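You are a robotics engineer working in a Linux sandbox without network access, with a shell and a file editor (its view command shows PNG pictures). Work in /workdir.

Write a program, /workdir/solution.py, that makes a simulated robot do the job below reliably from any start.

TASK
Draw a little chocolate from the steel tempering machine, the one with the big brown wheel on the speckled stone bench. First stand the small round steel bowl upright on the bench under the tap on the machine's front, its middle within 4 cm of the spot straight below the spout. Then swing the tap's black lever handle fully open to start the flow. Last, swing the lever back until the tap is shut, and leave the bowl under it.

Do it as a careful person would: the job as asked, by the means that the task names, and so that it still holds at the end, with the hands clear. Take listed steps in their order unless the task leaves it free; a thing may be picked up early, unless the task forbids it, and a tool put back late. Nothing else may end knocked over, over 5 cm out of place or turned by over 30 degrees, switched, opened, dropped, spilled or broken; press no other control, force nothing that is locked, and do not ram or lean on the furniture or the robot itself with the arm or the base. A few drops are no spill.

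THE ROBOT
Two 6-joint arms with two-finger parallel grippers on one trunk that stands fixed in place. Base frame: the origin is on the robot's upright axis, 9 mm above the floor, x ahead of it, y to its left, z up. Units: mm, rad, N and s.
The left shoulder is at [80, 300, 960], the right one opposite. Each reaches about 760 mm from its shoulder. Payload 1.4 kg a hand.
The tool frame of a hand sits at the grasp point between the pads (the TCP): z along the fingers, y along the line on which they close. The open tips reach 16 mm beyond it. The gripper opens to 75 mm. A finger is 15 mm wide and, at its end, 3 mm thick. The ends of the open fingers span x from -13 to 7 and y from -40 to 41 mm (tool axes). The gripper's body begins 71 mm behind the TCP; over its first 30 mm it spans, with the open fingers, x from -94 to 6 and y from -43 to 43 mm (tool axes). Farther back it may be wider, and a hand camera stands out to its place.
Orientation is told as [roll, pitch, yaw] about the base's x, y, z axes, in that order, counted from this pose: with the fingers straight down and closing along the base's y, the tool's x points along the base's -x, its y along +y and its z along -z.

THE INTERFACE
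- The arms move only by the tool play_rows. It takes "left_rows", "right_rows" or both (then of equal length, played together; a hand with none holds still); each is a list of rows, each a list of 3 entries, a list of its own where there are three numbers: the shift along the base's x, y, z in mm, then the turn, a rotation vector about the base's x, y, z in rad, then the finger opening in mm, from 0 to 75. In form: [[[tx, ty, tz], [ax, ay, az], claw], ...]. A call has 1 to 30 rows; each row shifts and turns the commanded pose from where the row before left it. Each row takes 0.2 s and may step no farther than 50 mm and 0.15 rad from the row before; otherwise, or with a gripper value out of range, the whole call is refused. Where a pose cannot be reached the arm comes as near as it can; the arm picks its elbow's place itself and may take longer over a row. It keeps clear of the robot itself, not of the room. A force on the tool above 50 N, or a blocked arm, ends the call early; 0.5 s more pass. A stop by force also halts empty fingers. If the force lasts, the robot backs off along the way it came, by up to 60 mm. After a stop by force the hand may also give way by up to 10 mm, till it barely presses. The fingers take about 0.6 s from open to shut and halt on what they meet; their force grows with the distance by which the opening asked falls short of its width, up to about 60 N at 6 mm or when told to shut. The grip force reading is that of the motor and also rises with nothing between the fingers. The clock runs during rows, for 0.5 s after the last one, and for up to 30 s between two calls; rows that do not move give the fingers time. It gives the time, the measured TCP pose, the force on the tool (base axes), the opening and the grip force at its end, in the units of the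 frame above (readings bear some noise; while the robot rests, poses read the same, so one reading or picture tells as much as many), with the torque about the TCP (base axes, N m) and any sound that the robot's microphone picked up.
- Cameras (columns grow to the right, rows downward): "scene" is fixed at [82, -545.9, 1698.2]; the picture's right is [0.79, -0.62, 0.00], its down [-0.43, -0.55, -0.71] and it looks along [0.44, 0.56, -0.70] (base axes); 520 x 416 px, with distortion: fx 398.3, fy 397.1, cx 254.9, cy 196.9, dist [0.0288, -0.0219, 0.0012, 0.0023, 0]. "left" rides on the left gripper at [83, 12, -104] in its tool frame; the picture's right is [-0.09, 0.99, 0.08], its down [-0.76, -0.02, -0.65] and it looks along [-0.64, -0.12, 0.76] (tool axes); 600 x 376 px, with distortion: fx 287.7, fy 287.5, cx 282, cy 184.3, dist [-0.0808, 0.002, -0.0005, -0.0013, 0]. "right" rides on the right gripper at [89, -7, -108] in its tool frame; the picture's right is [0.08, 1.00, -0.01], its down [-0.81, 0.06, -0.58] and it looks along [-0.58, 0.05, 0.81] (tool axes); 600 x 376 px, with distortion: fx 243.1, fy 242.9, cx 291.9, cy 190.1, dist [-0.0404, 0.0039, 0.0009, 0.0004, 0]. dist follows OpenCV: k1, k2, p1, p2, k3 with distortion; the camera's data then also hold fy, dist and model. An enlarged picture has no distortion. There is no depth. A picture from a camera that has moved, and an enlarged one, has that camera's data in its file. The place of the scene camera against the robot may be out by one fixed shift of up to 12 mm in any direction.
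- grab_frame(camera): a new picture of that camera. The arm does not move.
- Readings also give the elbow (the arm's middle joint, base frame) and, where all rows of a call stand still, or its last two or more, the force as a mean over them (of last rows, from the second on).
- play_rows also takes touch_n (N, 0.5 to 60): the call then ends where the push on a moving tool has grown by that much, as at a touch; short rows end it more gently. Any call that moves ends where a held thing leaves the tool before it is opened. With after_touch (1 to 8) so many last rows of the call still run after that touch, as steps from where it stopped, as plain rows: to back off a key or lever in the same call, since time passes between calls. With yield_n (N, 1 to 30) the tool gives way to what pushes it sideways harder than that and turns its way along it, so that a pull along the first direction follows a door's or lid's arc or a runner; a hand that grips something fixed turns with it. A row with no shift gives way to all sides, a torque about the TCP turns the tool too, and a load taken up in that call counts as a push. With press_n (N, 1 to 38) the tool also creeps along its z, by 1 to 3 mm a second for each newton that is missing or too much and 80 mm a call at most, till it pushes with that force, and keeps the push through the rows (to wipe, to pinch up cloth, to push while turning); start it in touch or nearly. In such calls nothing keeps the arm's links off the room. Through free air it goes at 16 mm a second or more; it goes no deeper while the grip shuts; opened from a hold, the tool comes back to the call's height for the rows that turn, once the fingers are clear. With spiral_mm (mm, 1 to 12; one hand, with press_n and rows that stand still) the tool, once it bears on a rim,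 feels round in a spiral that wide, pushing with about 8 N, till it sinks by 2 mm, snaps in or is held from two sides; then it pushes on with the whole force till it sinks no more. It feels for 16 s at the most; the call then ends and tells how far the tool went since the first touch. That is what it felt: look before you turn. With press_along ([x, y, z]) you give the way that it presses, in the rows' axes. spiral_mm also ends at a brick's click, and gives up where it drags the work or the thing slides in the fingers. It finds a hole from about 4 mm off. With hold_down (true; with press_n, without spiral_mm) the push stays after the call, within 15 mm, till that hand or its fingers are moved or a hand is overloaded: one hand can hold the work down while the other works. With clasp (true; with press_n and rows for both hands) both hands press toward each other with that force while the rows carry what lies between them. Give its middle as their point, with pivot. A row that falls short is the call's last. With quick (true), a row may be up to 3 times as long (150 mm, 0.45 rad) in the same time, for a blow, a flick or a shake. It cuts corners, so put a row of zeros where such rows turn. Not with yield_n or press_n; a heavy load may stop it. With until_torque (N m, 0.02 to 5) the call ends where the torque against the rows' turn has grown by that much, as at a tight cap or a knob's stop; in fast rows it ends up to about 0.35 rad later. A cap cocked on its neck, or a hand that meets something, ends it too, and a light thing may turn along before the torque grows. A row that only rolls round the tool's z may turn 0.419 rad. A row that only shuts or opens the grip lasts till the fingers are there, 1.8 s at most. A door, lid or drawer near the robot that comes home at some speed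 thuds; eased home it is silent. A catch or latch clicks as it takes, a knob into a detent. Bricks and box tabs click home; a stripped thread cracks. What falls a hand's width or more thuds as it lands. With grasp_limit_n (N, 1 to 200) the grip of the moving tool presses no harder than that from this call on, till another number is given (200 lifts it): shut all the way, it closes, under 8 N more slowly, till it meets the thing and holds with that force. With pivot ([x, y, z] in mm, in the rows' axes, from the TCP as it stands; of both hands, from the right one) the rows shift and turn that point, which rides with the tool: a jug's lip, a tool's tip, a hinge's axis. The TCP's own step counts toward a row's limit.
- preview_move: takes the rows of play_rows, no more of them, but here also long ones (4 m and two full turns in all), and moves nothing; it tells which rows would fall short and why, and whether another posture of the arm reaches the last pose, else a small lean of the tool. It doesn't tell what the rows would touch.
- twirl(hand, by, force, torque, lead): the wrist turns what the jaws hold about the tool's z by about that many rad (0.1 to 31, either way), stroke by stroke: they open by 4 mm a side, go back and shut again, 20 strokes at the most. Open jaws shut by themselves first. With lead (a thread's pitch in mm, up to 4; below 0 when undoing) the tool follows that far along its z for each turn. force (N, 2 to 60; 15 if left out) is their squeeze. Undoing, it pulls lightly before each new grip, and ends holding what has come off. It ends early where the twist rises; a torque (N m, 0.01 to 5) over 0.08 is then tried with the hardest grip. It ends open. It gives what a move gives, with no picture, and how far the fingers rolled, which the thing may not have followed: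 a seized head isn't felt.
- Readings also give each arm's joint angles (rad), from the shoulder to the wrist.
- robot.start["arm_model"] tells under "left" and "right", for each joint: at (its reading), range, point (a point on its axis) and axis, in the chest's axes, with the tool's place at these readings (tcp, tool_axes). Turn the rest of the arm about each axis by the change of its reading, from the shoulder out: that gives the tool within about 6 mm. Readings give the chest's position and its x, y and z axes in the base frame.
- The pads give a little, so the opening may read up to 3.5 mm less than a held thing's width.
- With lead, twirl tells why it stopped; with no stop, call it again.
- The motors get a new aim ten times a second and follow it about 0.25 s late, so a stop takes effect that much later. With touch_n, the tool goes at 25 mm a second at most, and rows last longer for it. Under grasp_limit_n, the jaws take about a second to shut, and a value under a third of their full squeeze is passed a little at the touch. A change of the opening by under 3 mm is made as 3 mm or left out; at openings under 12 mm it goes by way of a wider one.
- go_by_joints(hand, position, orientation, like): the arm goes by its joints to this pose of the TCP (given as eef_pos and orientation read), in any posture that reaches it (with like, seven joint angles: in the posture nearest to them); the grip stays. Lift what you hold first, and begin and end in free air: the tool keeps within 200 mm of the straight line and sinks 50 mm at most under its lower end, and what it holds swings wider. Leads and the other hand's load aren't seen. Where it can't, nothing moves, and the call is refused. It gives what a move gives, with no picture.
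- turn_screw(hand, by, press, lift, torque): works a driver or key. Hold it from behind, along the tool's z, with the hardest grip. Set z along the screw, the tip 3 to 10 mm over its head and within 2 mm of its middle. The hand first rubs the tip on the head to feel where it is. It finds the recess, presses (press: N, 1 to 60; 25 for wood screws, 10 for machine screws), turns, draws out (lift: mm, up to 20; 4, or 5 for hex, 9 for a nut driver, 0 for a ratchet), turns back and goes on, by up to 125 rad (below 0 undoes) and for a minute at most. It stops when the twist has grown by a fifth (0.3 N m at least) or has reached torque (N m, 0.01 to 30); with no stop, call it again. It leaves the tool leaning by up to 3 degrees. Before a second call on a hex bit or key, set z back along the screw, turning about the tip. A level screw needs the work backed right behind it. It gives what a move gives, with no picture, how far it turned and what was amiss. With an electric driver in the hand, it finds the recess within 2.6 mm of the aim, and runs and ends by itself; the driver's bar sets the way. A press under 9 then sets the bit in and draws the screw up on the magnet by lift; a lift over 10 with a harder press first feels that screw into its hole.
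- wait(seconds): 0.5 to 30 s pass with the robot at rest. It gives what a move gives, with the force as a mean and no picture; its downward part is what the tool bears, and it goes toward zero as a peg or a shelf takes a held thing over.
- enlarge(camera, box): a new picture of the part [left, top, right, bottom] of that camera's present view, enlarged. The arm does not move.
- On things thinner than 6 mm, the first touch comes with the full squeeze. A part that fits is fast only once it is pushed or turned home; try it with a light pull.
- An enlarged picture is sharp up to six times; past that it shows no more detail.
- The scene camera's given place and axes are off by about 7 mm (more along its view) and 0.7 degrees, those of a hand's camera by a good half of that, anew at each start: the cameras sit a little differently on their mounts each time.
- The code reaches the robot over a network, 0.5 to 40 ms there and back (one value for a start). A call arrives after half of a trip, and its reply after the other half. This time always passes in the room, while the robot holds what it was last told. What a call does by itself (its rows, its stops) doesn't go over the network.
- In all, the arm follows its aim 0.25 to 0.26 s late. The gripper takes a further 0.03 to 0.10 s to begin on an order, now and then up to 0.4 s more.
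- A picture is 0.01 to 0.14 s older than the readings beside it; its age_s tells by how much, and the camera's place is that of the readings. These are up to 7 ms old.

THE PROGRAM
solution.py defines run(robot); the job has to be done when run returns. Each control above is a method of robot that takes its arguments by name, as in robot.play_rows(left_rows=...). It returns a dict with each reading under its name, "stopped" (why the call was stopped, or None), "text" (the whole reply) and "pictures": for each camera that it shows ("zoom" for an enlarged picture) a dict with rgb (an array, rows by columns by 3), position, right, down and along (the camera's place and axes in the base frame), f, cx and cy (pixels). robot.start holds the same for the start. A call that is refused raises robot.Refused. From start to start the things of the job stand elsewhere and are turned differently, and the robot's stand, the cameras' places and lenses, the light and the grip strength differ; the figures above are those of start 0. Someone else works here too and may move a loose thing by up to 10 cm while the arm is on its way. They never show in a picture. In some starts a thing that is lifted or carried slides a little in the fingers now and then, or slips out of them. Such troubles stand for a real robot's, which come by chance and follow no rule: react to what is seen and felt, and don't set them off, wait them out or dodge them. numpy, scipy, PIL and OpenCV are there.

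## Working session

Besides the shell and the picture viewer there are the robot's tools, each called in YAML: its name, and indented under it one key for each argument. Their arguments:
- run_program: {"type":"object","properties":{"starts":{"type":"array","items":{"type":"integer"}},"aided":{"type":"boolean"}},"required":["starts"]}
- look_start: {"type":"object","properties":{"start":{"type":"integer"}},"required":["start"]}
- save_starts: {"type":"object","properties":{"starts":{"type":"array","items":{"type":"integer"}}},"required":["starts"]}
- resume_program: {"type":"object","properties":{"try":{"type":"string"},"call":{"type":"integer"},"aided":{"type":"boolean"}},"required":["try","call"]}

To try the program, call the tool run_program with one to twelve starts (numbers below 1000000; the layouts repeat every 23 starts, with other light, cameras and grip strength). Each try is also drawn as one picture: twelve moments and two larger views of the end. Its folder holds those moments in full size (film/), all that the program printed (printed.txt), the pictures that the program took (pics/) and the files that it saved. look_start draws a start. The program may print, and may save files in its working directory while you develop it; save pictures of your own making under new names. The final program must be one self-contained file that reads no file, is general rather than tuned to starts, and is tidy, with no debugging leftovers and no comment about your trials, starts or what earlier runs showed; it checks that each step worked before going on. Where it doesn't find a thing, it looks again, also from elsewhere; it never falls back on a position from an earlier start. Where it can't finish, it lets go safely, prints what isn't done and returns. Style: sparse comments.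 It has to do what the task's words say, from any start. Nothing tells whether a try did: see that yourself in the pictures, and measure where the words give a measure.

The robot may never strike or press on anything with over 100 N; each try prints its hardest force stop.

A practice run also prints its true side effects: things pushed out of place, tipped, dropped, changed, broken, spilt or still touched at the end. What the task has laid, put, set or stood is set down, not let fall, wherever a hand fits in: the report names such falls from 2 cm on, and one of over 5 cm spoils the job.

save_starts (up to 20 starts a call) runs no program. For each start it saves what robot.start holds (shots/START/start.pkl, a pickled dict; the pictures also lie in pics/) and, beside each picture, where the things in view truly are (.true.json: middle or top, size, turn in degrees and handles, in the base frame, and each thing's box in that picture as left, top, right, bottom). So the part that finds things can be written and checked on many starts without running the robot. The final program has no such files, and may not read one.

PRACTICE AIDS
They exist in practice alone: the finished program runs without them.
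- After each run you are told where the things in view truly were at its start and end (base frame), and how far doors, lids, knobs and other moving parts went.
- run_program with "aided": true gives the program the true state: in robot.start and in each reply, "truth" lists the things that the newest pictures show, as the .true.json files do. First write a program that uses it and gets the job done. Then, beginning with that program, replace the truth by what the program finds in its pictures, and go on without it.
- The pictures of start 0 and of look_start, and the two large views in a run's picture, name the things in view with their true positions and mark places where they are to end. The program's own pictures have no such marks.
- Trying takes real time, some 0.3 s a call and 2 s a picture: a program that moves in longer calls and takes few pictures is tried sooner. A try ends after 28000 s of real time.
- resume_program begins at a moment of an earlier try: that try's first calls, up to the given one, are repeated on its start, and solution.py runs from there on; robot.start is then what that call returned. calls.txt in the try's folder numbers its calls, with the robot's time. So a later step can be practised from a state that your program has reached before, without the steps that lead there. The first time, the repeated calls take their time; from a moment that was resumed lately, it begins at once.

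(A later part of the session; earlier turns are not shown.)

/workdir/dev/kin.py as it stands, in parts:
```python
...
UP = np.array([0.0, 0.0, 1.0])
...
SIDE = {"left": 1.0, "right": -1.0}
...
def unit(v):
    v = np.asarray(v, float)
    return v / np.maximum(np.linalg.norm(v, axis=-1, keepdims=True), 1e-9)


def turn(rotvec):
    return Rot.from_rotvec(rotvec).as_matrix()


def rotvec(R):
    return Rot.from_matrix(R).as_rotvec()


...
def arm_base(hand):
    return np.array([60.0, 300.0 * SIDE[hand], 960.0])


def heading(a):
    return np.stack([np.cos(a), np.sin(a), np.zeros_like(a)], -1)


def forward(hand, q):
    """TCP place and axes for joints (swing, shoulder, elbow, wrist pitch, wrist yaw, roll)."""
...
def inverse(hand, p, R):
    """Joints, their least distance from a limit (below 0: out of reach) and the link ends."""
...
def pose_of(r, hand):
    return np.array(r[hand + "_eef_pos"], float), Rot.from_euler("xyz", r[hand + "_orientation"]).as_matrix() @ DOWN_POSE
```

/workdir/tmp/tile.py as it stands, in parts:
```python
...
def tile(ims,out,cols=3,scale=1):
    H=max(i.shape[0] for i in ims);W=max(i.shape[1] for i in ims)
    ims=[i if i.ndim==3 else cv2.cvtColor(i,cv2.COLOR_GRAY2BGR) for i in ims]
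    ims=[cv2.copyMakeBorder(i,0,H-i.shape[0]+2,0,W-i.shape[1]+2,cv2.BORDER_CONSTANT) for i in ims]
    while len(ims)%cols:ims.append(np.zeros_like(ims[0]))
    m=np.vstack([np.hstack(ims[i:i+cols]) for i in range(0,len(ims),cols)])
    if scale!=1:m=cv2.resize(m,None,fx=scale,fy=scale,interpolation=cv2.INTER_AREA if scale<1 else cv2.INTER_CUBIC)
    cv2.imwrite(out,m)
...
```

View /workdir/tmp/a.png

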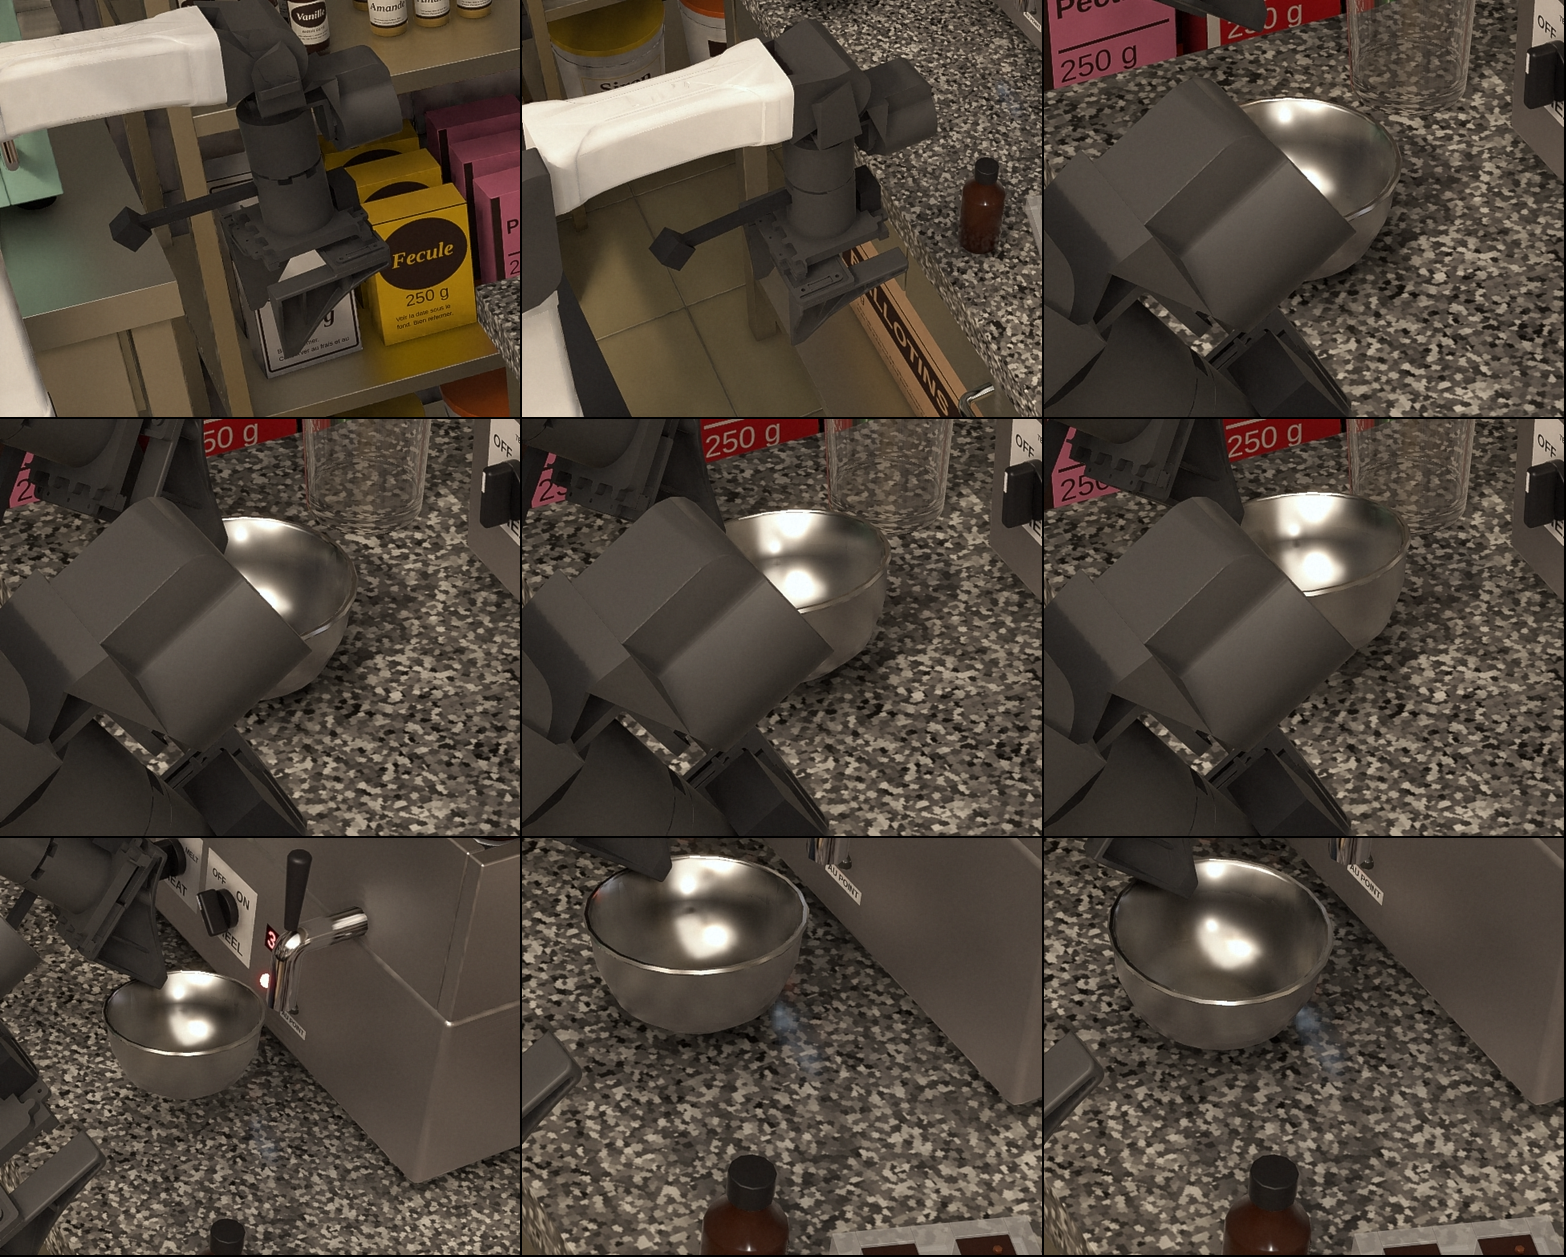

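View /workdir/tmp/b.png

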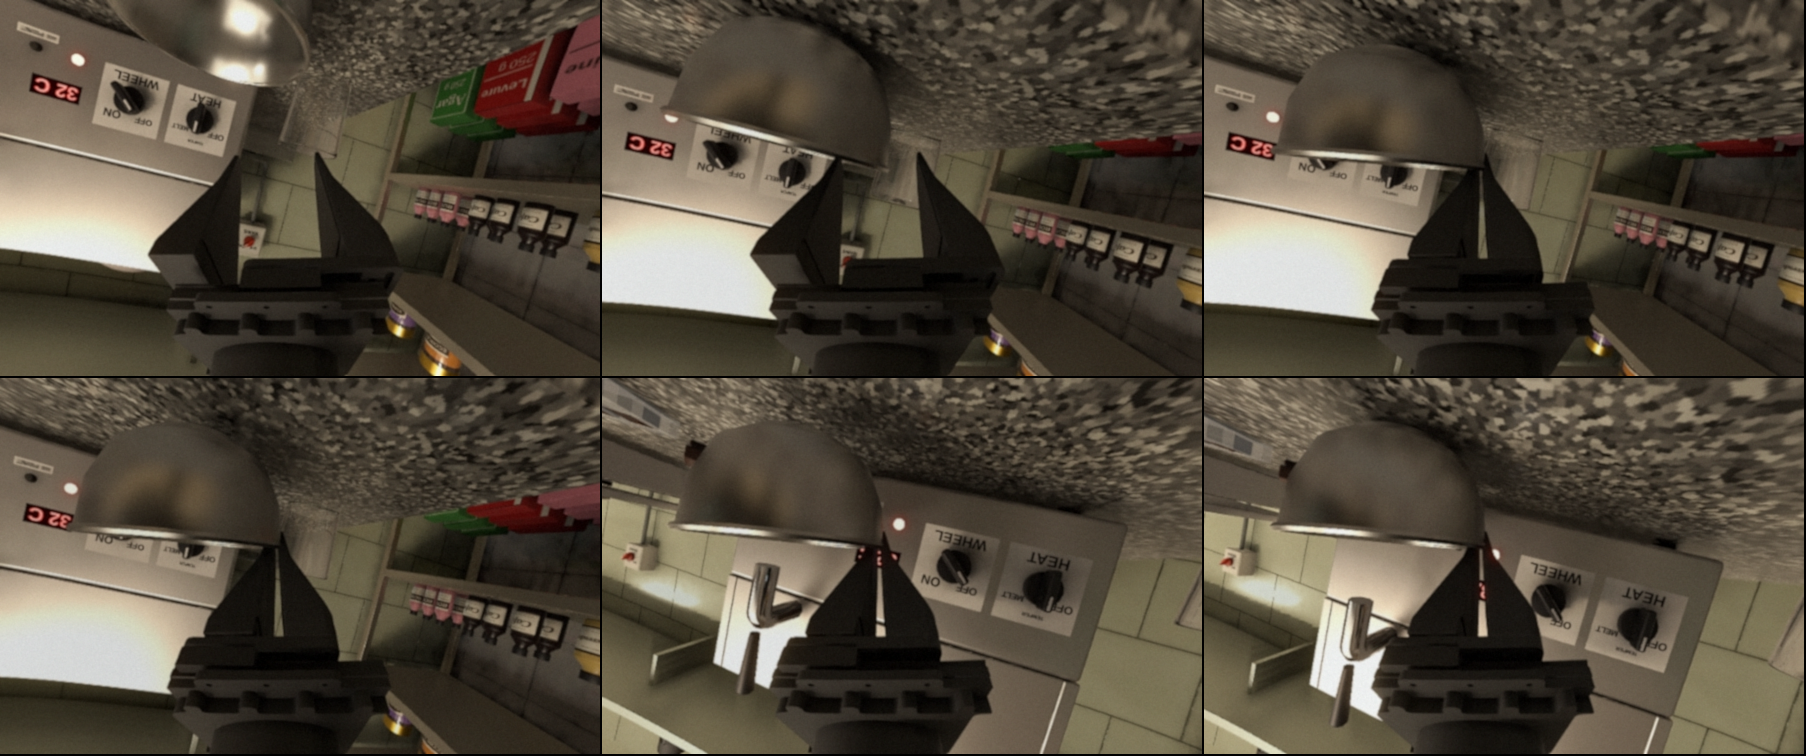

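```bash
cd /workdir; cat > dev/base.py <<'E'
import cv2
import numpy as np
from kin import *

RAISED = np.array([0.0, 0.0, 1.62, 1.48, 0.0, 0.0])
PARKED = np.array([0.0, -0.75, 1.45, 1.48, 0.0, 0.0])


class Trouble(Exception):
    pass


class View:
    """An undistorted picture with its camera; the columns of R are right, down and along."""

    def __init__(self, rgb, f, centre, p, R):
        self.rgb, self.f, self.centre, self.p, self.R = rgb, f, np.asarray(centre, float), p, R
        self.read = (p, R)
        self.clear = np.ones(rgb.shape[:2], np.uint8)

    @classmethod
    def of(cls, pic):
        R = np.stack([pic["right"], pic["down"], pic["along"]], 1)
        return cls(pic["rgb"], pic["f"], (pic["cx"], pic["cy"]), np.array(pic["position"], float), turn(rotvec(R)))

    def project(self, P):
        d = (P - self.p) @ self.R
        uv = self.centre + self.f * d[..., :2] / np.maximum(d[..., 2:], 1.0)
        return np.where(d[..., 2:] > 1.0, uv, -1e4)

    def rays(self, uv):
        d = (uv - self.centre) / self.f
        return np.concatenate([d, np.ones_like(d[..., :1])], -1) @ self.R.T

    def on_level(self, uv, z):
        d = self.rays(uv)
        return self.p + d * (z - self.p[2]) / np.minimum(d[..., 2:], -1e-3)


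def mosaic(robot, camera, tiles=3):
    """The camera's whole view, pieced together from enlarged parts."""
    h, w = robot.start["pictures"][camera]["rgb"].shape[:2]
    parts = []
    for i in range(tiles):
        for j in range(tiles):
            box = [max(0, j * w / tiles - 3), max(0, i * h / tiles - 3), min(w, (j + 1) * w / tiles + 3), min(h, (i + 1) * h / tiles + 3)]
            parts.append(View.of(robot.enlarge(camera=camera, box=box)["pictures"]["zoom"]))
    return parts


class Arm:
    def __init__(self, robot, hand):
        self.robot, self.hand, self.reply = robot, hand, robot.start
        self.p, self.R = self.read()
        self.opening = 75.0
        self.lens = View.of(robot.start["pictures"][hand])
        self.eye = (self.R.T @ (self.lens.p - self.p), self.R.T @ self.lens.R)

    def read(self):
        return pose_of(self.reply, self.hand)

    def play(self, poses, step=40.0, opening=None, **options):
        if opening is not None:
            self.opening = float(opening)
        rows, p, R = [], self.p, self.R
        for p1, R1 in poses:
            shift, twist = p1 - p, rotvec(R1 @ R.T)
            n = int(max(1, np.ceil(np.linalg.norm(shift) / step), np.ceil(np.linalg.norm(twist) / 0.145)))
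            rows += [[(shift / n).tolist(), (twist / n).tolist(), self.opening]] * n
            p, R = p1, R1
        for i in range(0, len(rows), 30):
            self.reply = self.robot.play_rows(**{self.hand + "_rows": rows[i:i + 30]}, **options)
            if self.reply["stopped"] or "out of reach" in self.reply["text"]:
                print(self.reply["text"])
                self.p, self.R = self.read()
                return False
        self.p, self.R = p, R
        return True

    def joints(self):
        return inverse(self.hand, self.p, self.R)[0]

    def swing(self, *goals, opening=None):
        q0, poses = self.joints(), []
        for q in goals:
            n = max(1, int(np.ceil(np.linalg.norm(q - q0) / 0.12)))
            poses += [forward(self.hand, q0 + (q - q0) * k / n) for k in range(1, n + 1)]
            q0 = q
        return self.play(poses, 48.0, opening)


def best_lookout(arm, targets, rolls, swings):
    best = (-1, None)
    h, w = arm.lens.rgb.shape[:2]
    for swing in swings:
        for roll in rolls:
            for yaw in np.arange(-1.4, 1.41, 0.2):
                q = np.array([swing, 0.0, 0.65, 1.48, yaw, roll])
                p, R = forward(arm.hand, q)
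                v = View(arm.lens.rgb[:1, :1], arm.lens.f, arm.lens.centre, p + R @ arm.eye[0], R @ arm.eye[1])
                uv, tip = v.project(targets), v.project(p + 16 * R[:, 2])
                room = np.minimum(np.minimum(uv, [w, tip[1] + 0.35 * v.f] - uv).min(-1), np.abs(uv[:, 0] - tip[0]) - 0.8 * (uv[:, 1] - tip[1]))
                score = np.clip(room / 30, 0, 1).mean()
                if score > best[0]:
                    best = (score, q)
    return best
E
cat > solution.py <<'E'
import sys; sys.path.insert(0,'/workdir/dev')
from base import *
import pickle,time
np.set_printoptions(precision=2,suppress=True,linewidth=200)
def run(robot):
    t0=time.time()
    arms={h:Arm(robot,h) for h in SIDE}
    tr={t['name']:t for t in robot.start['truth']}
    tap=tr['chocolate tempering machine tap']
    n=np.cross(UP,unit(tap['axis'])); l=np.cross(UP,n)
    for a in arms.values():
        q=a.joints(); r=RAISED.copy(); r[[0,5]]=q[[0,5]]; r2=PARKED.copy(); r2[[0,5]]=q[[0,5]]
        a.swing(r,r2,PARKED,opening=0)
    out={'truth':robot.start['truth'],'views':[('scene',mosaic(robot,'scene'),{h:a.read() for h,a in arms.items()})],'eyes':{h:a.eye for h,a in arms.items()},'start':robot.start}
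    T=np.array([a*n+b*l+910*UP for a in np.linspace(480,740,5) for b in np.linspace(-300,450,10)]+[680*n+b*l+c*UP for c in (1080,1160,1240) for b in np.linspace(-200,150,6)])
    for h,a in arms.items():
        s=SIDE[h]
        d=(600*n+50*l)-arm_base(h); az=np.arctan2(d[1],d[0])
        for rolls,swings in (([-2.0*s,-1.6*s],[az-0.1,az+0.1]),([2.0*s,1.6*s],[az+0.2*s,az+0.35*s])):
            sc,q=best_lookout(a,T,rolls,swings); print(h,sc,q)
            a.swing(q)
            out['views'].append((h,mosaic(robot,h),{h:a.read() for h,a in arms.items()}))
        a.swing(PARKED)
    pickle.dump(out,open('survey.pkl','wb'))
    print(time.time()-t0)
E
```

```text
(no output)
```

run_program:
  starts: [0,17,4,16]
  aided: true

```text
start 0: the program ran to its end; ended at 37 s after 53 calls; force stops 0; side effects: none; picture: runs/007_start0/film.png
truly, at the start (base frame, mm): ganache bowl middle [603.0, 186.0, 955.0], turned 77.0 degrees; spot under the chocolate tap top [679.0, -103.0, 924.0], turned -93.0 degrees; chocolate tempering machine tap middle [689.0, -104.0, 1166.0], turned to 0.0 degrees (shut 0.0, open 50.0); extract bottle middle [536.0, -261.0, 978.0], turned 116.0 degrees; filled chocolate mould middle [611.0, -367.0, 934.0], turned 68.0 degrees; tumbler middle [749.0, 299.0, 971.0], turned -176.0 degrees; chocolate bench first drawer middle [686.0, 76.0, 794.0], slid to 0.0 (shut 0.0, open 365.0); chocolate bench second drawer middle [658.0, -437.0, 794.0], slid to 0.0 (shut 0.0, open 365.0); chocolate tempering machine heat dial middle [754.0, 152.0, 1017.0], turned to 60.0 degrees (shut 0.0, open 120.0); chocolate tempering machine wheel switch middle [750.0, 64.0, 1017.0], turned to 0.0 degrees (shut 0.0, open 90.0)
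truly, at the end (base frame, mm): ganache bowl middle [603.0, 186.0, 955.0], turned 77.0 degrees; spot under the chocolate tap top [679.0, -103.0, 924.0], turned -93.0 degrees; chocolate tempering machine tap middle [689.0, -104.0, 1166.0], turned to 0.0 degrees (shut 0.0, open 50.0); extract bottle middle [536.0, -261.0, 978.0], turned 116.0 degrees
truly, parts that move: chocolate tempering machine tap turns from 0 (shut) to 50 (open) degrees: 0 at the start, 0 to 0 on the way, 0 at the end; chocolate bench first drawer slides from 0 (shut) to 365 (open) mm: 0 at the start, 0 to 0 on the way, 0 at the end; chocolate bench second drawer slides from 0 (shut) to 365 (open) mm: 0 at the start, 0 to 0 on the way, 0 at the end; chocolate tempering machine heat dial turns from 0 (shut) to 120 (open) degrees: 60 at the start, 60 to 60 on the way, 60 at the end; chocolate tempering machine wheel switch turns from 0 (shut) to 90 (open) degrees: 0 at the start, 0 to 0 on the way, 0 at the end
left 0.627891656251962 [-0.58  0.    0.65  1.48 -0.2  -1.6 ]
left 0.6960524236852756 [-0.13  0.    0.65  1.48 -0.2   1.6 ]
right 0.7386259855345427 [ 0.63  0.    0.65  1.48 -0.    1.6 ]
right 0.8194546733477835 [ 0.18  0.    0.65  1.48  0.2  -1.6 ]
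56.492478132247925

start 17: the program ran to its end; ended at 44 s after 55 calls; force stops 0; side effects: none; picture: runs/007_start17/film.png
truly, at the start (base frame, mm): ganache bowl middle [188.0, 603.0, 938.0], turned 139.0 degrees; spot under the chocolate tap top [482.0, 439.0, 908.0], turned -41.0 degrees; chocolate tempering machine tap middle [488.0, 446.0, 1144.0], turned to 0.0 degrees (shut 0.0, open 50.0); chocolate tempering machine heat dial middle [336.0, 640.0, 999.0], turned to 60.0 degrees (shut 0.0, open 120.0); drink bottle middle [285.0, 472.0, 1002.0], turned 93.0 degrees; fruit puree tub middle [291.0, 802.0, 963.0], turned 41.0 degrees; chocolate tempering machine wheel switch middle [399.0, 586.0, 999.0], turned to 0.0 degrees (shut 0.0, open 90.0); chocolate bench first drawer middle [354.0, 546.0, 782.0], slid to 0.0 (shut 0.0, open 340.0); extract bottle middle [-215.0, 902.0, 1011.0], turned -14.0 degrees; extract bottle middle [-154.0, 1008.0, 1011.0], turned 81.0 degrees; extract bottle middle [-300.0, 863.0, 1011.0], turned 59.0 degrees
truly, at the end (base frame, mm): ganache bowl middle [188.0, 603.0, 938.0], turned 139.0 degrees; spot under the chocolate tap top [482.0, 439.0, 908.0], turned -41.0 degrees; chocolate tempering machine tap middle [488.0, 446.0, 1144.0], turned to 0.0 degrees (shut 0.0, open 50.0); drink bottle middle [285.0, 472.0, 1002.0], turned 93.0 degrees; chocolate tempering machine wheel switch middle [399.0, 586.0, 999.0], turned to 0.0 degrees (shut 0.0, open 90.0); chocolate tempering machine heat dial middle [336.0, 640.0, 999.0], turned to 60.0 degrees (shut 0.0, open 120.0)
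truly, parts that move: chocolate tempering machine tap turns from 0 (shut) to 50 (open) degrees: 0 at the start, 0 to 0 on the way, 0 at the end; chocolate tempering machine heat dial turns from 0 (shut) to 120 (open) degrees: 60 at the start, 60 to 60 on the way, 60 at the end; chocolate tempering machine wheel switch turns from 0 (shut) to 90 (open) degrees: 0 at the start, 0 to 0 on the way, 0 at the end; chocolate bench first drawer slides from 0 (shut) to 340 (open) mm: 0 at the start, 0 to 0 on the way, 0 at the end; chocolate tempering machine wheel turns from 0 (shut) to 360 (open) degrees: -0 at the start, -0 to -0 on the way, -0 at the end
left 0.47245407327571176 [ 0.67  0.    0.65  1.48 -0.4  -2.  ]
left 0.6136868950779323 [ 0.92  0.    0.65  1.48 -0.6   2.  ]
right 0.7883823729743663 [ 1.32  0.    0.65  1.48 -0.    1.6 ]
right 0.9034776126686082 [ 1.02  0.    0.65  1.48 -0.   -2.  ]
68.39005255699158

start 4: the program ran to its end; ended at 35 s after 53 calls; force stops 0; side effects: none; picture: runs/007_start4/film.png
truly, at the start (base frame, mm): ganache bowl middle [559.0, 253.0, 1040.0], turned 67.0 degrees; spot under the chocolate tap top [627.0, -51.0, 1006.0], turned -93.0 degrees; chocolate tempering machine tap middle [637.0, -52.0, 1268.0], turned to 0.0 degrees (shut 0.0, open 50.0); filled chocolate mould middle [555.0, -333.0, 1017.0], turned 73.0 degrees; chocolate bench second drawer middle [604.0, -396.0, 866.0], slid to 0.0 (shut 0.0, open 377.0); chocolate bench first drawer middle [635.0, 133.0, 866.0], slid to 0.0 (shut 0.0, open 377.0); extract bottle middle [607.0, 99.0, 1066.0], turned -63.0 degrees
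truly, at the end (base frame, mm): ganache bowl middle [559.0, 253.0, 1040.0], turned 67.0 degrees; spot under the chocolate tap top [627.0, -51.0, 1006.0], turned -93.0 degrees; chocolate tempering machine tap middle [637.0, -52.0, 1268.0], turned to 0.0 degrees (shut 0.0, open 50.0); filled chocolate mould middle [555.0, -333.0, 1017.0], turned 73.0 degrees
truly, parts that move: chocolate tempering machine tap turns from 0 (shut) to 50 (open) degrees: 0 at the start, 0 to 0 on the way, 0 at the end; chocolate bench second drawer slides from 0 (shut) to 377 (open) mm: 0 at the start, 0 to 0 on the way, 0 at the end; chocolate bench first drawer slides from 0 (shut) to 377 (open) mm: 0 at the start, 0 to 0 on the way, 0 at the end; chocolate tempering machine heat dial turns from 0 (shut) to 120 (open) degrees: 60 at the start, 60 to 60 on the way, 60 at the end; chocolate tempering machine wheel switch turns from 0 (shut) to 90 (open) degrees: -0 at the start, -0 to -0 on the way, -0 at the end
left 0.6215784491920361 [-0.59  0.    0.65  1.48 -0.2  -1.6 ]
left 0.6926827039134389 [-0.14  0.    0.65  1.48 -0.2   1.6 ]
right 0.6529714474910568 [ 0.63  0.    0.65  1.48 -0.    1.6 ]
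right 0.7570312584866203 [ 0.18  0.    0.65  1.48  0.2  -1.6 ]
57.92916560173035

start 16: the program ran to its end; ended at 40 s after 55 calls; force stops 0; side effects: none; picture: runs/007_start16/film.png
truly, at the start (base frame, mm): ganache bowl middle [666.0, -165.0, 999.0], turned 63.0 degrees; spot under the chocolate tap top [542.0, -360.0, 967.0], turned -129.0 degrees; chocolate tempering machine tap middle [550.0, -366.0, 1219.0], turned to 0.0 degrees (shut 0.0, open 50.0); drink bottle middle [294.0, -458.0, 1067.0], turned 89.0 degrees; chocolate tempering machine wheel switch middle [698.0, -266.0, 1064.0], turned to 0.0 degrees (shut 0.0, open 90.0); filled chocolate mould middle [348.0, -606.0, 977.0], turned 28.0 degrees; chocolate bench first drawer middle [653.0, -220.0, 831.0], slid to 0.0 (shut 0.0, open 365.0); chocolate tempering machine heat dial middle [754.0, -198.0, 1064.0], turned to 60.0 degrees (shut 0.0, open 120.0); chocolate bench second drawer middle [328.0, -617.0, 831.0], slid to 0.0 (shut 0.0, open 365.0)
truly, at the end (base frame, mm): ganache bowl middle [666.0, -165.0, 999.0], turned 63.0 degrees; spot under the chocolate tap top [542.0, -360.0, 967.0], turned -129.0 degrees; chocolate tempering machine tap middle [550.0, -366.0, 1219.0], turned to 0.0 degrees (shut 0.0, open 50.0); drink bottle middle [294.0, -458.0, 1067.0], turned 89.0 degrees; filled chocolate mould middle [348.0, -606.0, 977.0], turned 28.0 degrees
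truly, parts that move: chocolate tempering machine tap turns from 0 (shut) to 50 (open) degrees: 0 at the start, 0 to 0 on the way, 0 at the end; chocolate tempering machine wheel switch turns from 0 (shut) to 90 (open) degrees: 0 at the start, 0 to 0 on the way, 0 at the end; chocolate bench first drawer slides from 0 (shut) to 365 (open) mm: 0 at the start, 0 to 0 on the way, 0 at the end; chocolate tempering machine heat dial turns from 0 (shut) to 120 (open) degrees: 60 at the start, 60 to 60 on the way, 60 at the end; chocolate bench second drawer slides from 0 (shut) to 365 (open) mm: 0 at the start, 0 to 0 on the way, 0 at the end
left 0.7641283012461219 [-1.07  0.    0.65  1.48 -0.2  -1.6 ]
left 0.7807533464051106 [-0.77  0.    0.65  1.48 -0.    2.  ]
right 0.5540020433268762 [-0.19  0.    0.65  1.48  0.2   1.6 ]
right 0.7317637250976128 [-0.44  0.    0.65  1.48  0.4  -2.  ]
65.87503242492676
```

```bash
cd /workdir; cat >> dev/base.py <<'E'


def stitch(parts):
    f = min(v.f for v in parts) * 1.1
    spans = [np.array([-v.centre, v.rgb.shape[1::-1] - v.centre - 1]) * f / v.f for v in parts]
    low, high = np.min(spans, (0, 1)), np.max(spans, (0, 1))
    size = tuple((high - low).astype(int))
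    total, weight = np.zeros(size[::-1] + (3,), np.float32), np.zeros(size[::-1], np.float32)
    for v, span in zip(parts, spans):
        h, w = v.rgb.shape[:2]
        fade = np.outer(np.bartlett(h), np.bartlett(w)).astype(np.float32)
        A = np.c_[np.eye(2) * f / v.f, span[0] - low]
        fade = cv2.warpAffine(fade, A, size)
        total += fade[..., None] * cv2.warpAffine(v.rgb, A, size, flags=cv2.INTER_CUBIC, borderMode=cv2.BORDER_REPLICATE)
        weight += fade
    view = View((total / np.maximum(weight, 1e-9)[..., None] + 0.5).astype(np.uint8), f, -low, parts[-1].p, parts[-1].R)
    view.clear = (weight > 0).astype(np.uint8)
    return view
E
cat > tmp/v1.py <<'E'
import sys; sys.path[:0]=['/workdir/dev','/workdir/tmp']
from base import *; from tile import tile; import pickle
ims=[]
for s in (17,16):
    d=pickle.load(open(f'runs/007_start{s}/survey.pkl','rb'))
    for c,parts,_ in d['views']:
        v=stitch(parts); print(c,v.rgb.shape,[round(p.f) for p in parts], np.abs(parts[0].p-parts[-1].p).max(),np.abs(parts[0].R-parts[-1].R).max())
        ims.append(cv2.resize(v.rgb[:,:,::-1],None,fx=640/v.rgb.shape[1],fy=640/v.rgb.shape[1],interpolation=cv2.INTER_AREA))
    ims.append(v.rgb[100:560,600:1240,::-1])
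tile(ims,'tmp/a.png',3,0.9)
E
python3 tmp/v1.py
```

```text
scene (1320, 1643, 3) [1715, 1685, 1715, 1674, 1672, 1674, 1715, 1685, 1715] 0.0 0.0
left (1180, 1889, 3) [688, 697, 682, 678, 707, 674, 677, 687, 674] 0.0 0.00013907321068595824
left (1180, 1889, 3) [688, 697, 682, 678, 707, 674, 677, 687, 674] 0.3000000000001819 0.0009910381061901397
right (1183, 1886, 3) [592, 591, 593, 582, 593, 584, 590, 586, 590] 0.40000000000009095 0.0016752355208237146
right (1183, 1886, 3) [592, 591, 593, 582, 593, 584, 590, 586, 590] 0.20000000000004547 0.001107941225939435
scene (1324, 1652, 3) [1600, 1572, 1600, 1566, 1566, 1567, 1606, 1573, 1605] 0.0 0.0
left (1105, 1713, 3) [602, 792, 664, 723, 801, 748, 607, 794, 668] 0.20000000000000284 0.0007862269588245763
left (1105, 1713, 3) [602, 792, 664, 723, 801, 748, 607, 794, 668] 0.0 0.00019275824673570252
right (1182, 1891, 3) [607, 604, 601, 595, 595, 588, 605, 601, 599] 0.09999999999999432 0.000387416393068607
right (1182, 1891, 3) [607, 604, 601, 595, 595, 588, 605, 601, 599] 0.40000000000009095 0.0014014670873440105
```

View /workdir/tmp/a.png

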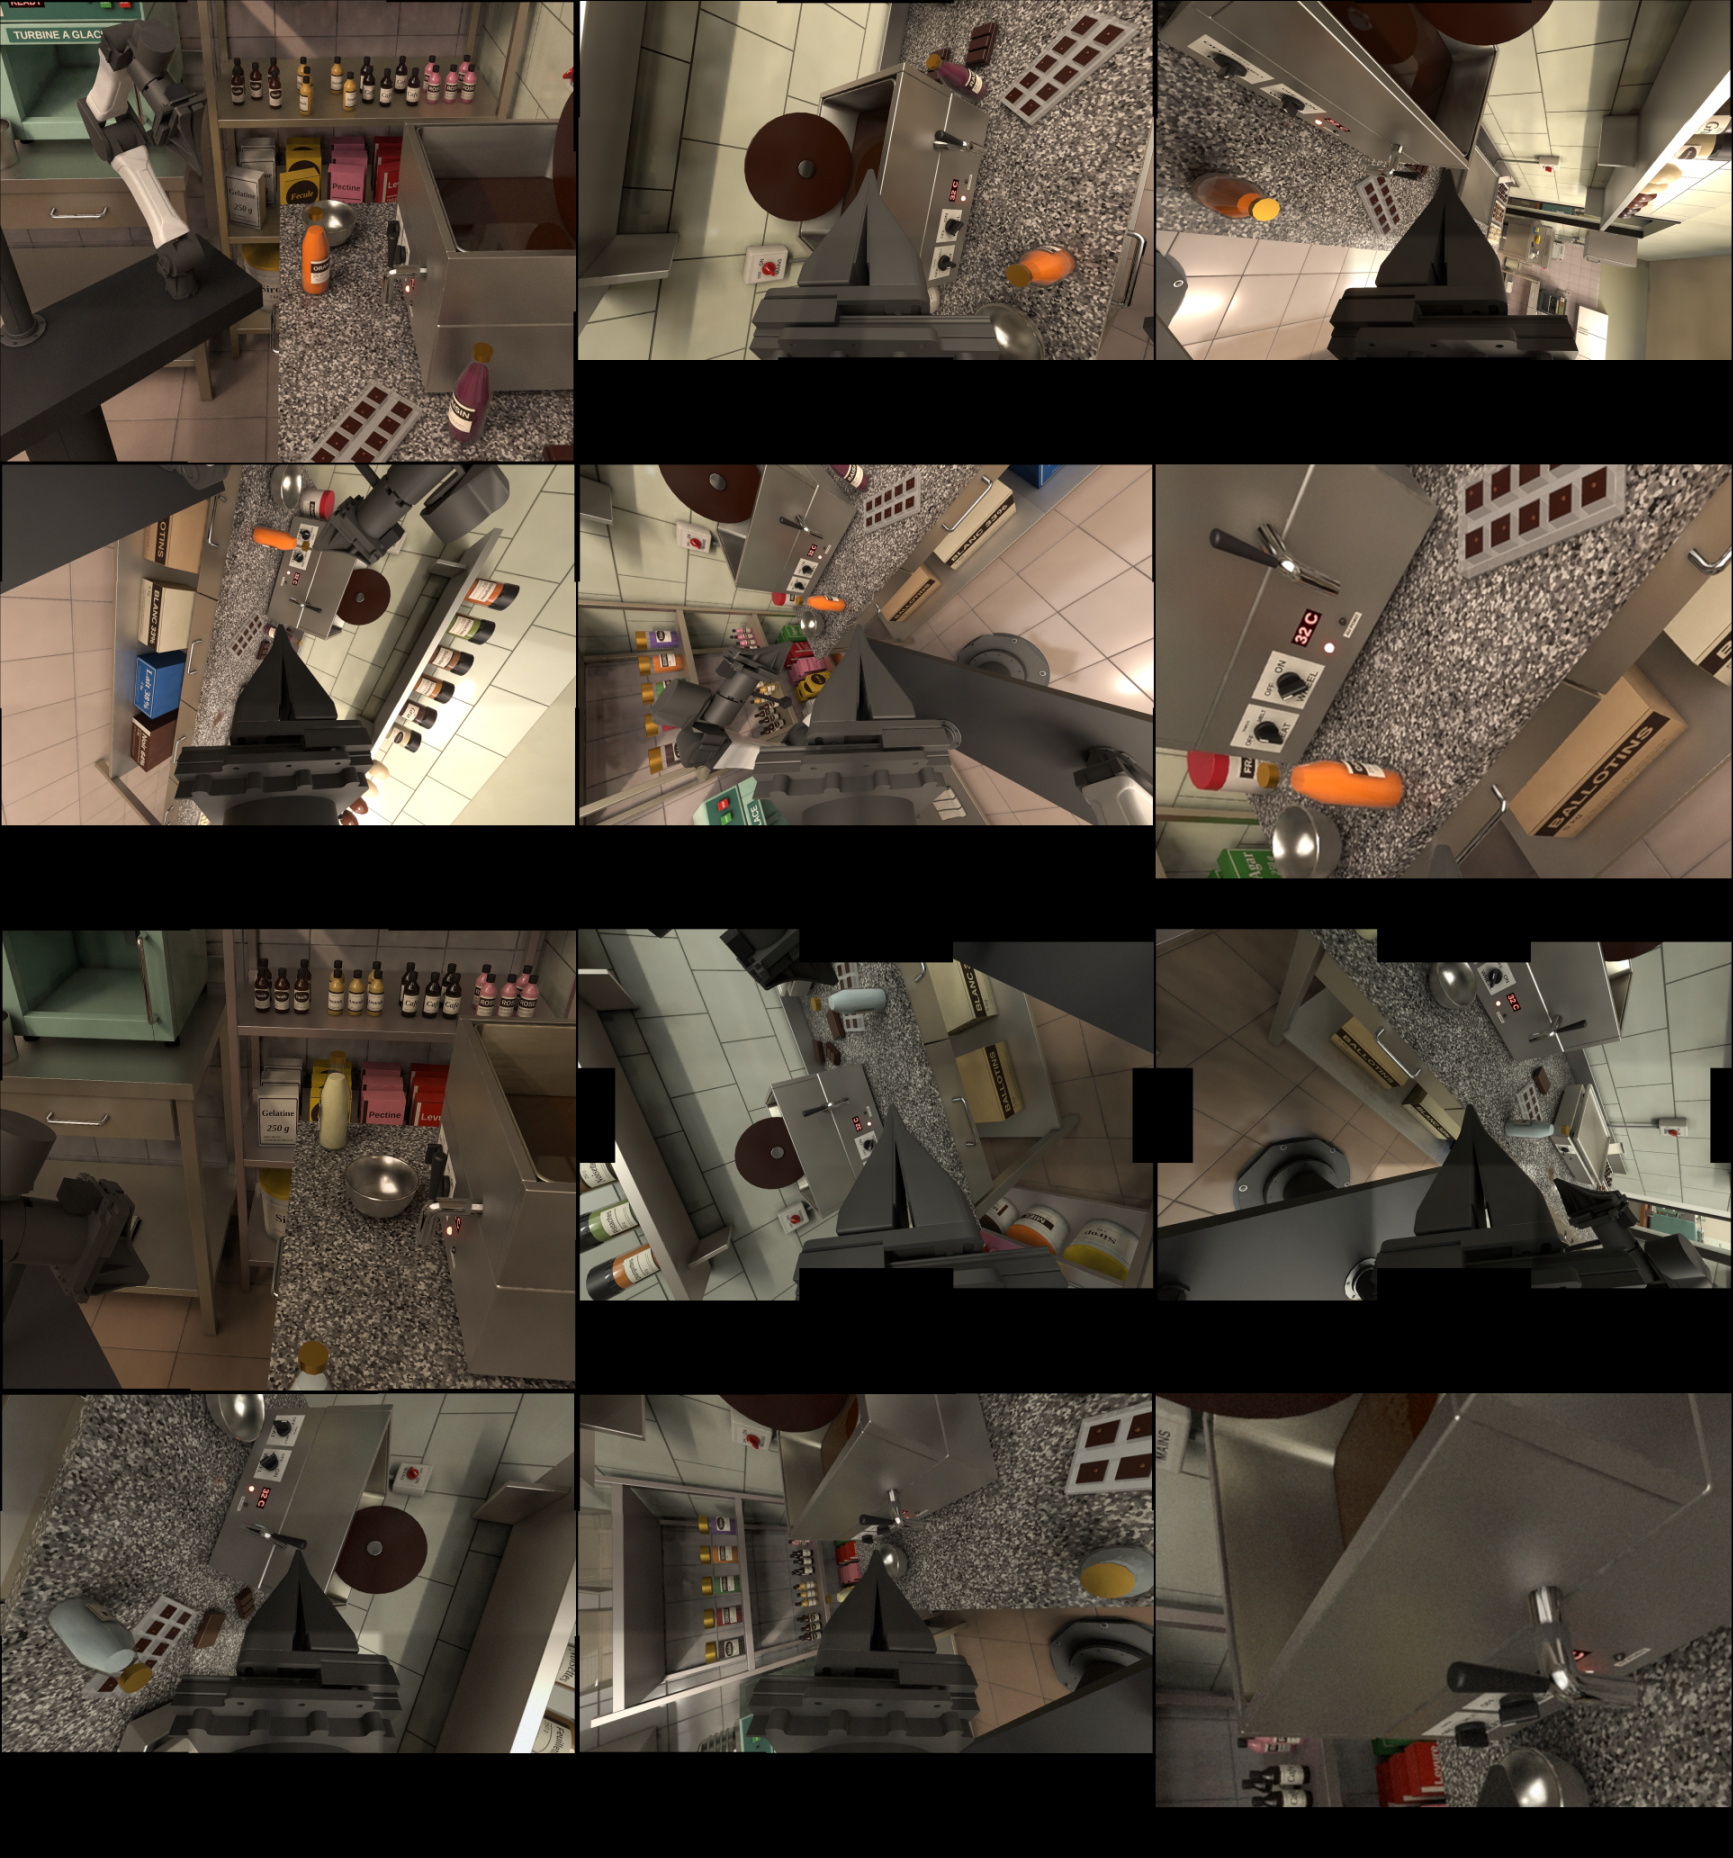

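```bash
cd /workdir; cat > dev/see.py <<'E'
from base import *
from scipy import ndimage
from scipy.optimize import least_squares
from scipy.spatial import cKDTree


def blur(image, sigma):
    return cv2.GaussianBlur(image, (0, 0), sigma)


def disc(radius):
    return cv2.getStructuringElement(cv2.MORPH_ELLIPSE, (2 * radius + 1, 2 * radius + 1))


class Sheet:
    """A level grid along the bench: rows run away from the robot, columns to its left."""

    def __init__(self, yaw, z, deep=(330, 1030), wide=(-640, 640), cell=1.25):
        self.yaw, self.z, self.cell = yaw, z, cell
        self.inward, self.left = heading(np.float64(yaw)), heading(np.float64(yaw + np.pi / 2))
        self.origin = deep[0] * self.inward + wide[0] * self.left + z * UP
        self.size = (int((wide[1] - wide[0]) / cell), int((deep[1] - deep[0]) / cell))

    def points(self, uv):
        return self.origin + self.cell * (uv[..., :1] * self.left + uv[..., 1:] * self.inward)

    def cells(self, P):
        return (P - self.origin) @ np.stack([self.left, self.inward], 1) / self.cell

    def to_picture(self, view, lift=0.0):
        K = np.array([[view.f, 0, view.centre[0]], [0, view.f, view.centre[1]], [0, 0, 1]])
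        return K @ view.R.T @ np.stack([self.left * self.cell, self.inward * self.cell, self.origin + lift * UP - view.p], 1)

    def warp(self, view, image, lift=0.0):
        H = self.to_picture(view, lift)
        flat = cv2.warpPerspective(image, H, self.size, flags=cv2.INTER_LINEAR | cv2.WARP_INVERSE_MAP)
        flat[np.add.outer(H[2, 1] * np.arange(self.size[1]), H[2, 0] * np.arange(self.size[0])) + H[2, 2] < 1] = 0
        return flat

    def grain(self, view):
        """The fine pattern of the bench as seen from above, and its strength."""
        grey = np.log(self.warp(view, view.rgb.mean(2, dtype=np.float32)) + 12)
        seen = cv2.erode(self.warp(view, view.clear), disc(4))
        band = (blur(grey, 1.0 / self.cell) - blur(grey, 4.0 / self.cell)) * seen
        strength = np.sqrt(blur(band**2, 5.0 / self.cell))
        return band / (strength + 0.02), strength
E
cat > tmp/v2.py <<'E'
import sys; sys.path[:0]=['/workdir/dev','/workdir/tmp']
from see import *; from tile import tile; import pickle,time
ims=[]
for s in (16,):
    d=pickle.load(open(f'runs/007_start{s}/survey.pkl','rb'))
    tr={t['name']:t for t in d['truth']}
    n=np.cross(UP,unit(tr['chocolate tempering machine tap']['axis'])); z=tr['ganache bowl']['foot_top_z'][0]
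    sh=Sheet(np.arctan2(n[1],n[0]),z)
    for c,parts,_ in d['views']:
        v=stitch(parts); t=time.time()
        g,st=sh.grain(v); print(time.time()-t)
        ims+=[sh.warp(v,v.rgb)[:,:,::-1],np.clip(128+60*g,0,255).astype(np.uint8)]
        if c=='scene':
            F=np.fft.rfft2(g,(1120,2048)); ac=np.fft.irfft2(F*F.conj()); ac/=ac[0,0]
            pk=np.argwhere((ac==ndimage.maximum_filter(ac,21,mode='wrap'))&(ac>0.025)); print([(p,ac[tuple(p)]) for p in pk])
tile(ims[:8],'tmp/a.png',2,0.8)
E
python3 tmp/v2.py
```

```text
0.051778316497802734
[(array([0, 0]), np.float32(1.0)), (array([ 0, 56]), np.float32(0.053232156)), (array([   0, 1992]), np.float32(0.053232156)), (array([ 1, 82]), np.float32(0.035748124)), (array([37,  0]), np.float32(0.041917082)), (array([1083,    0]), np.float32(0.041917086)), (array([1119, 1966]), np.float32(0.03574812))]
0.04192829132080078
0.04347372055053711
0.04822850227355957
0.048432111740112305
```

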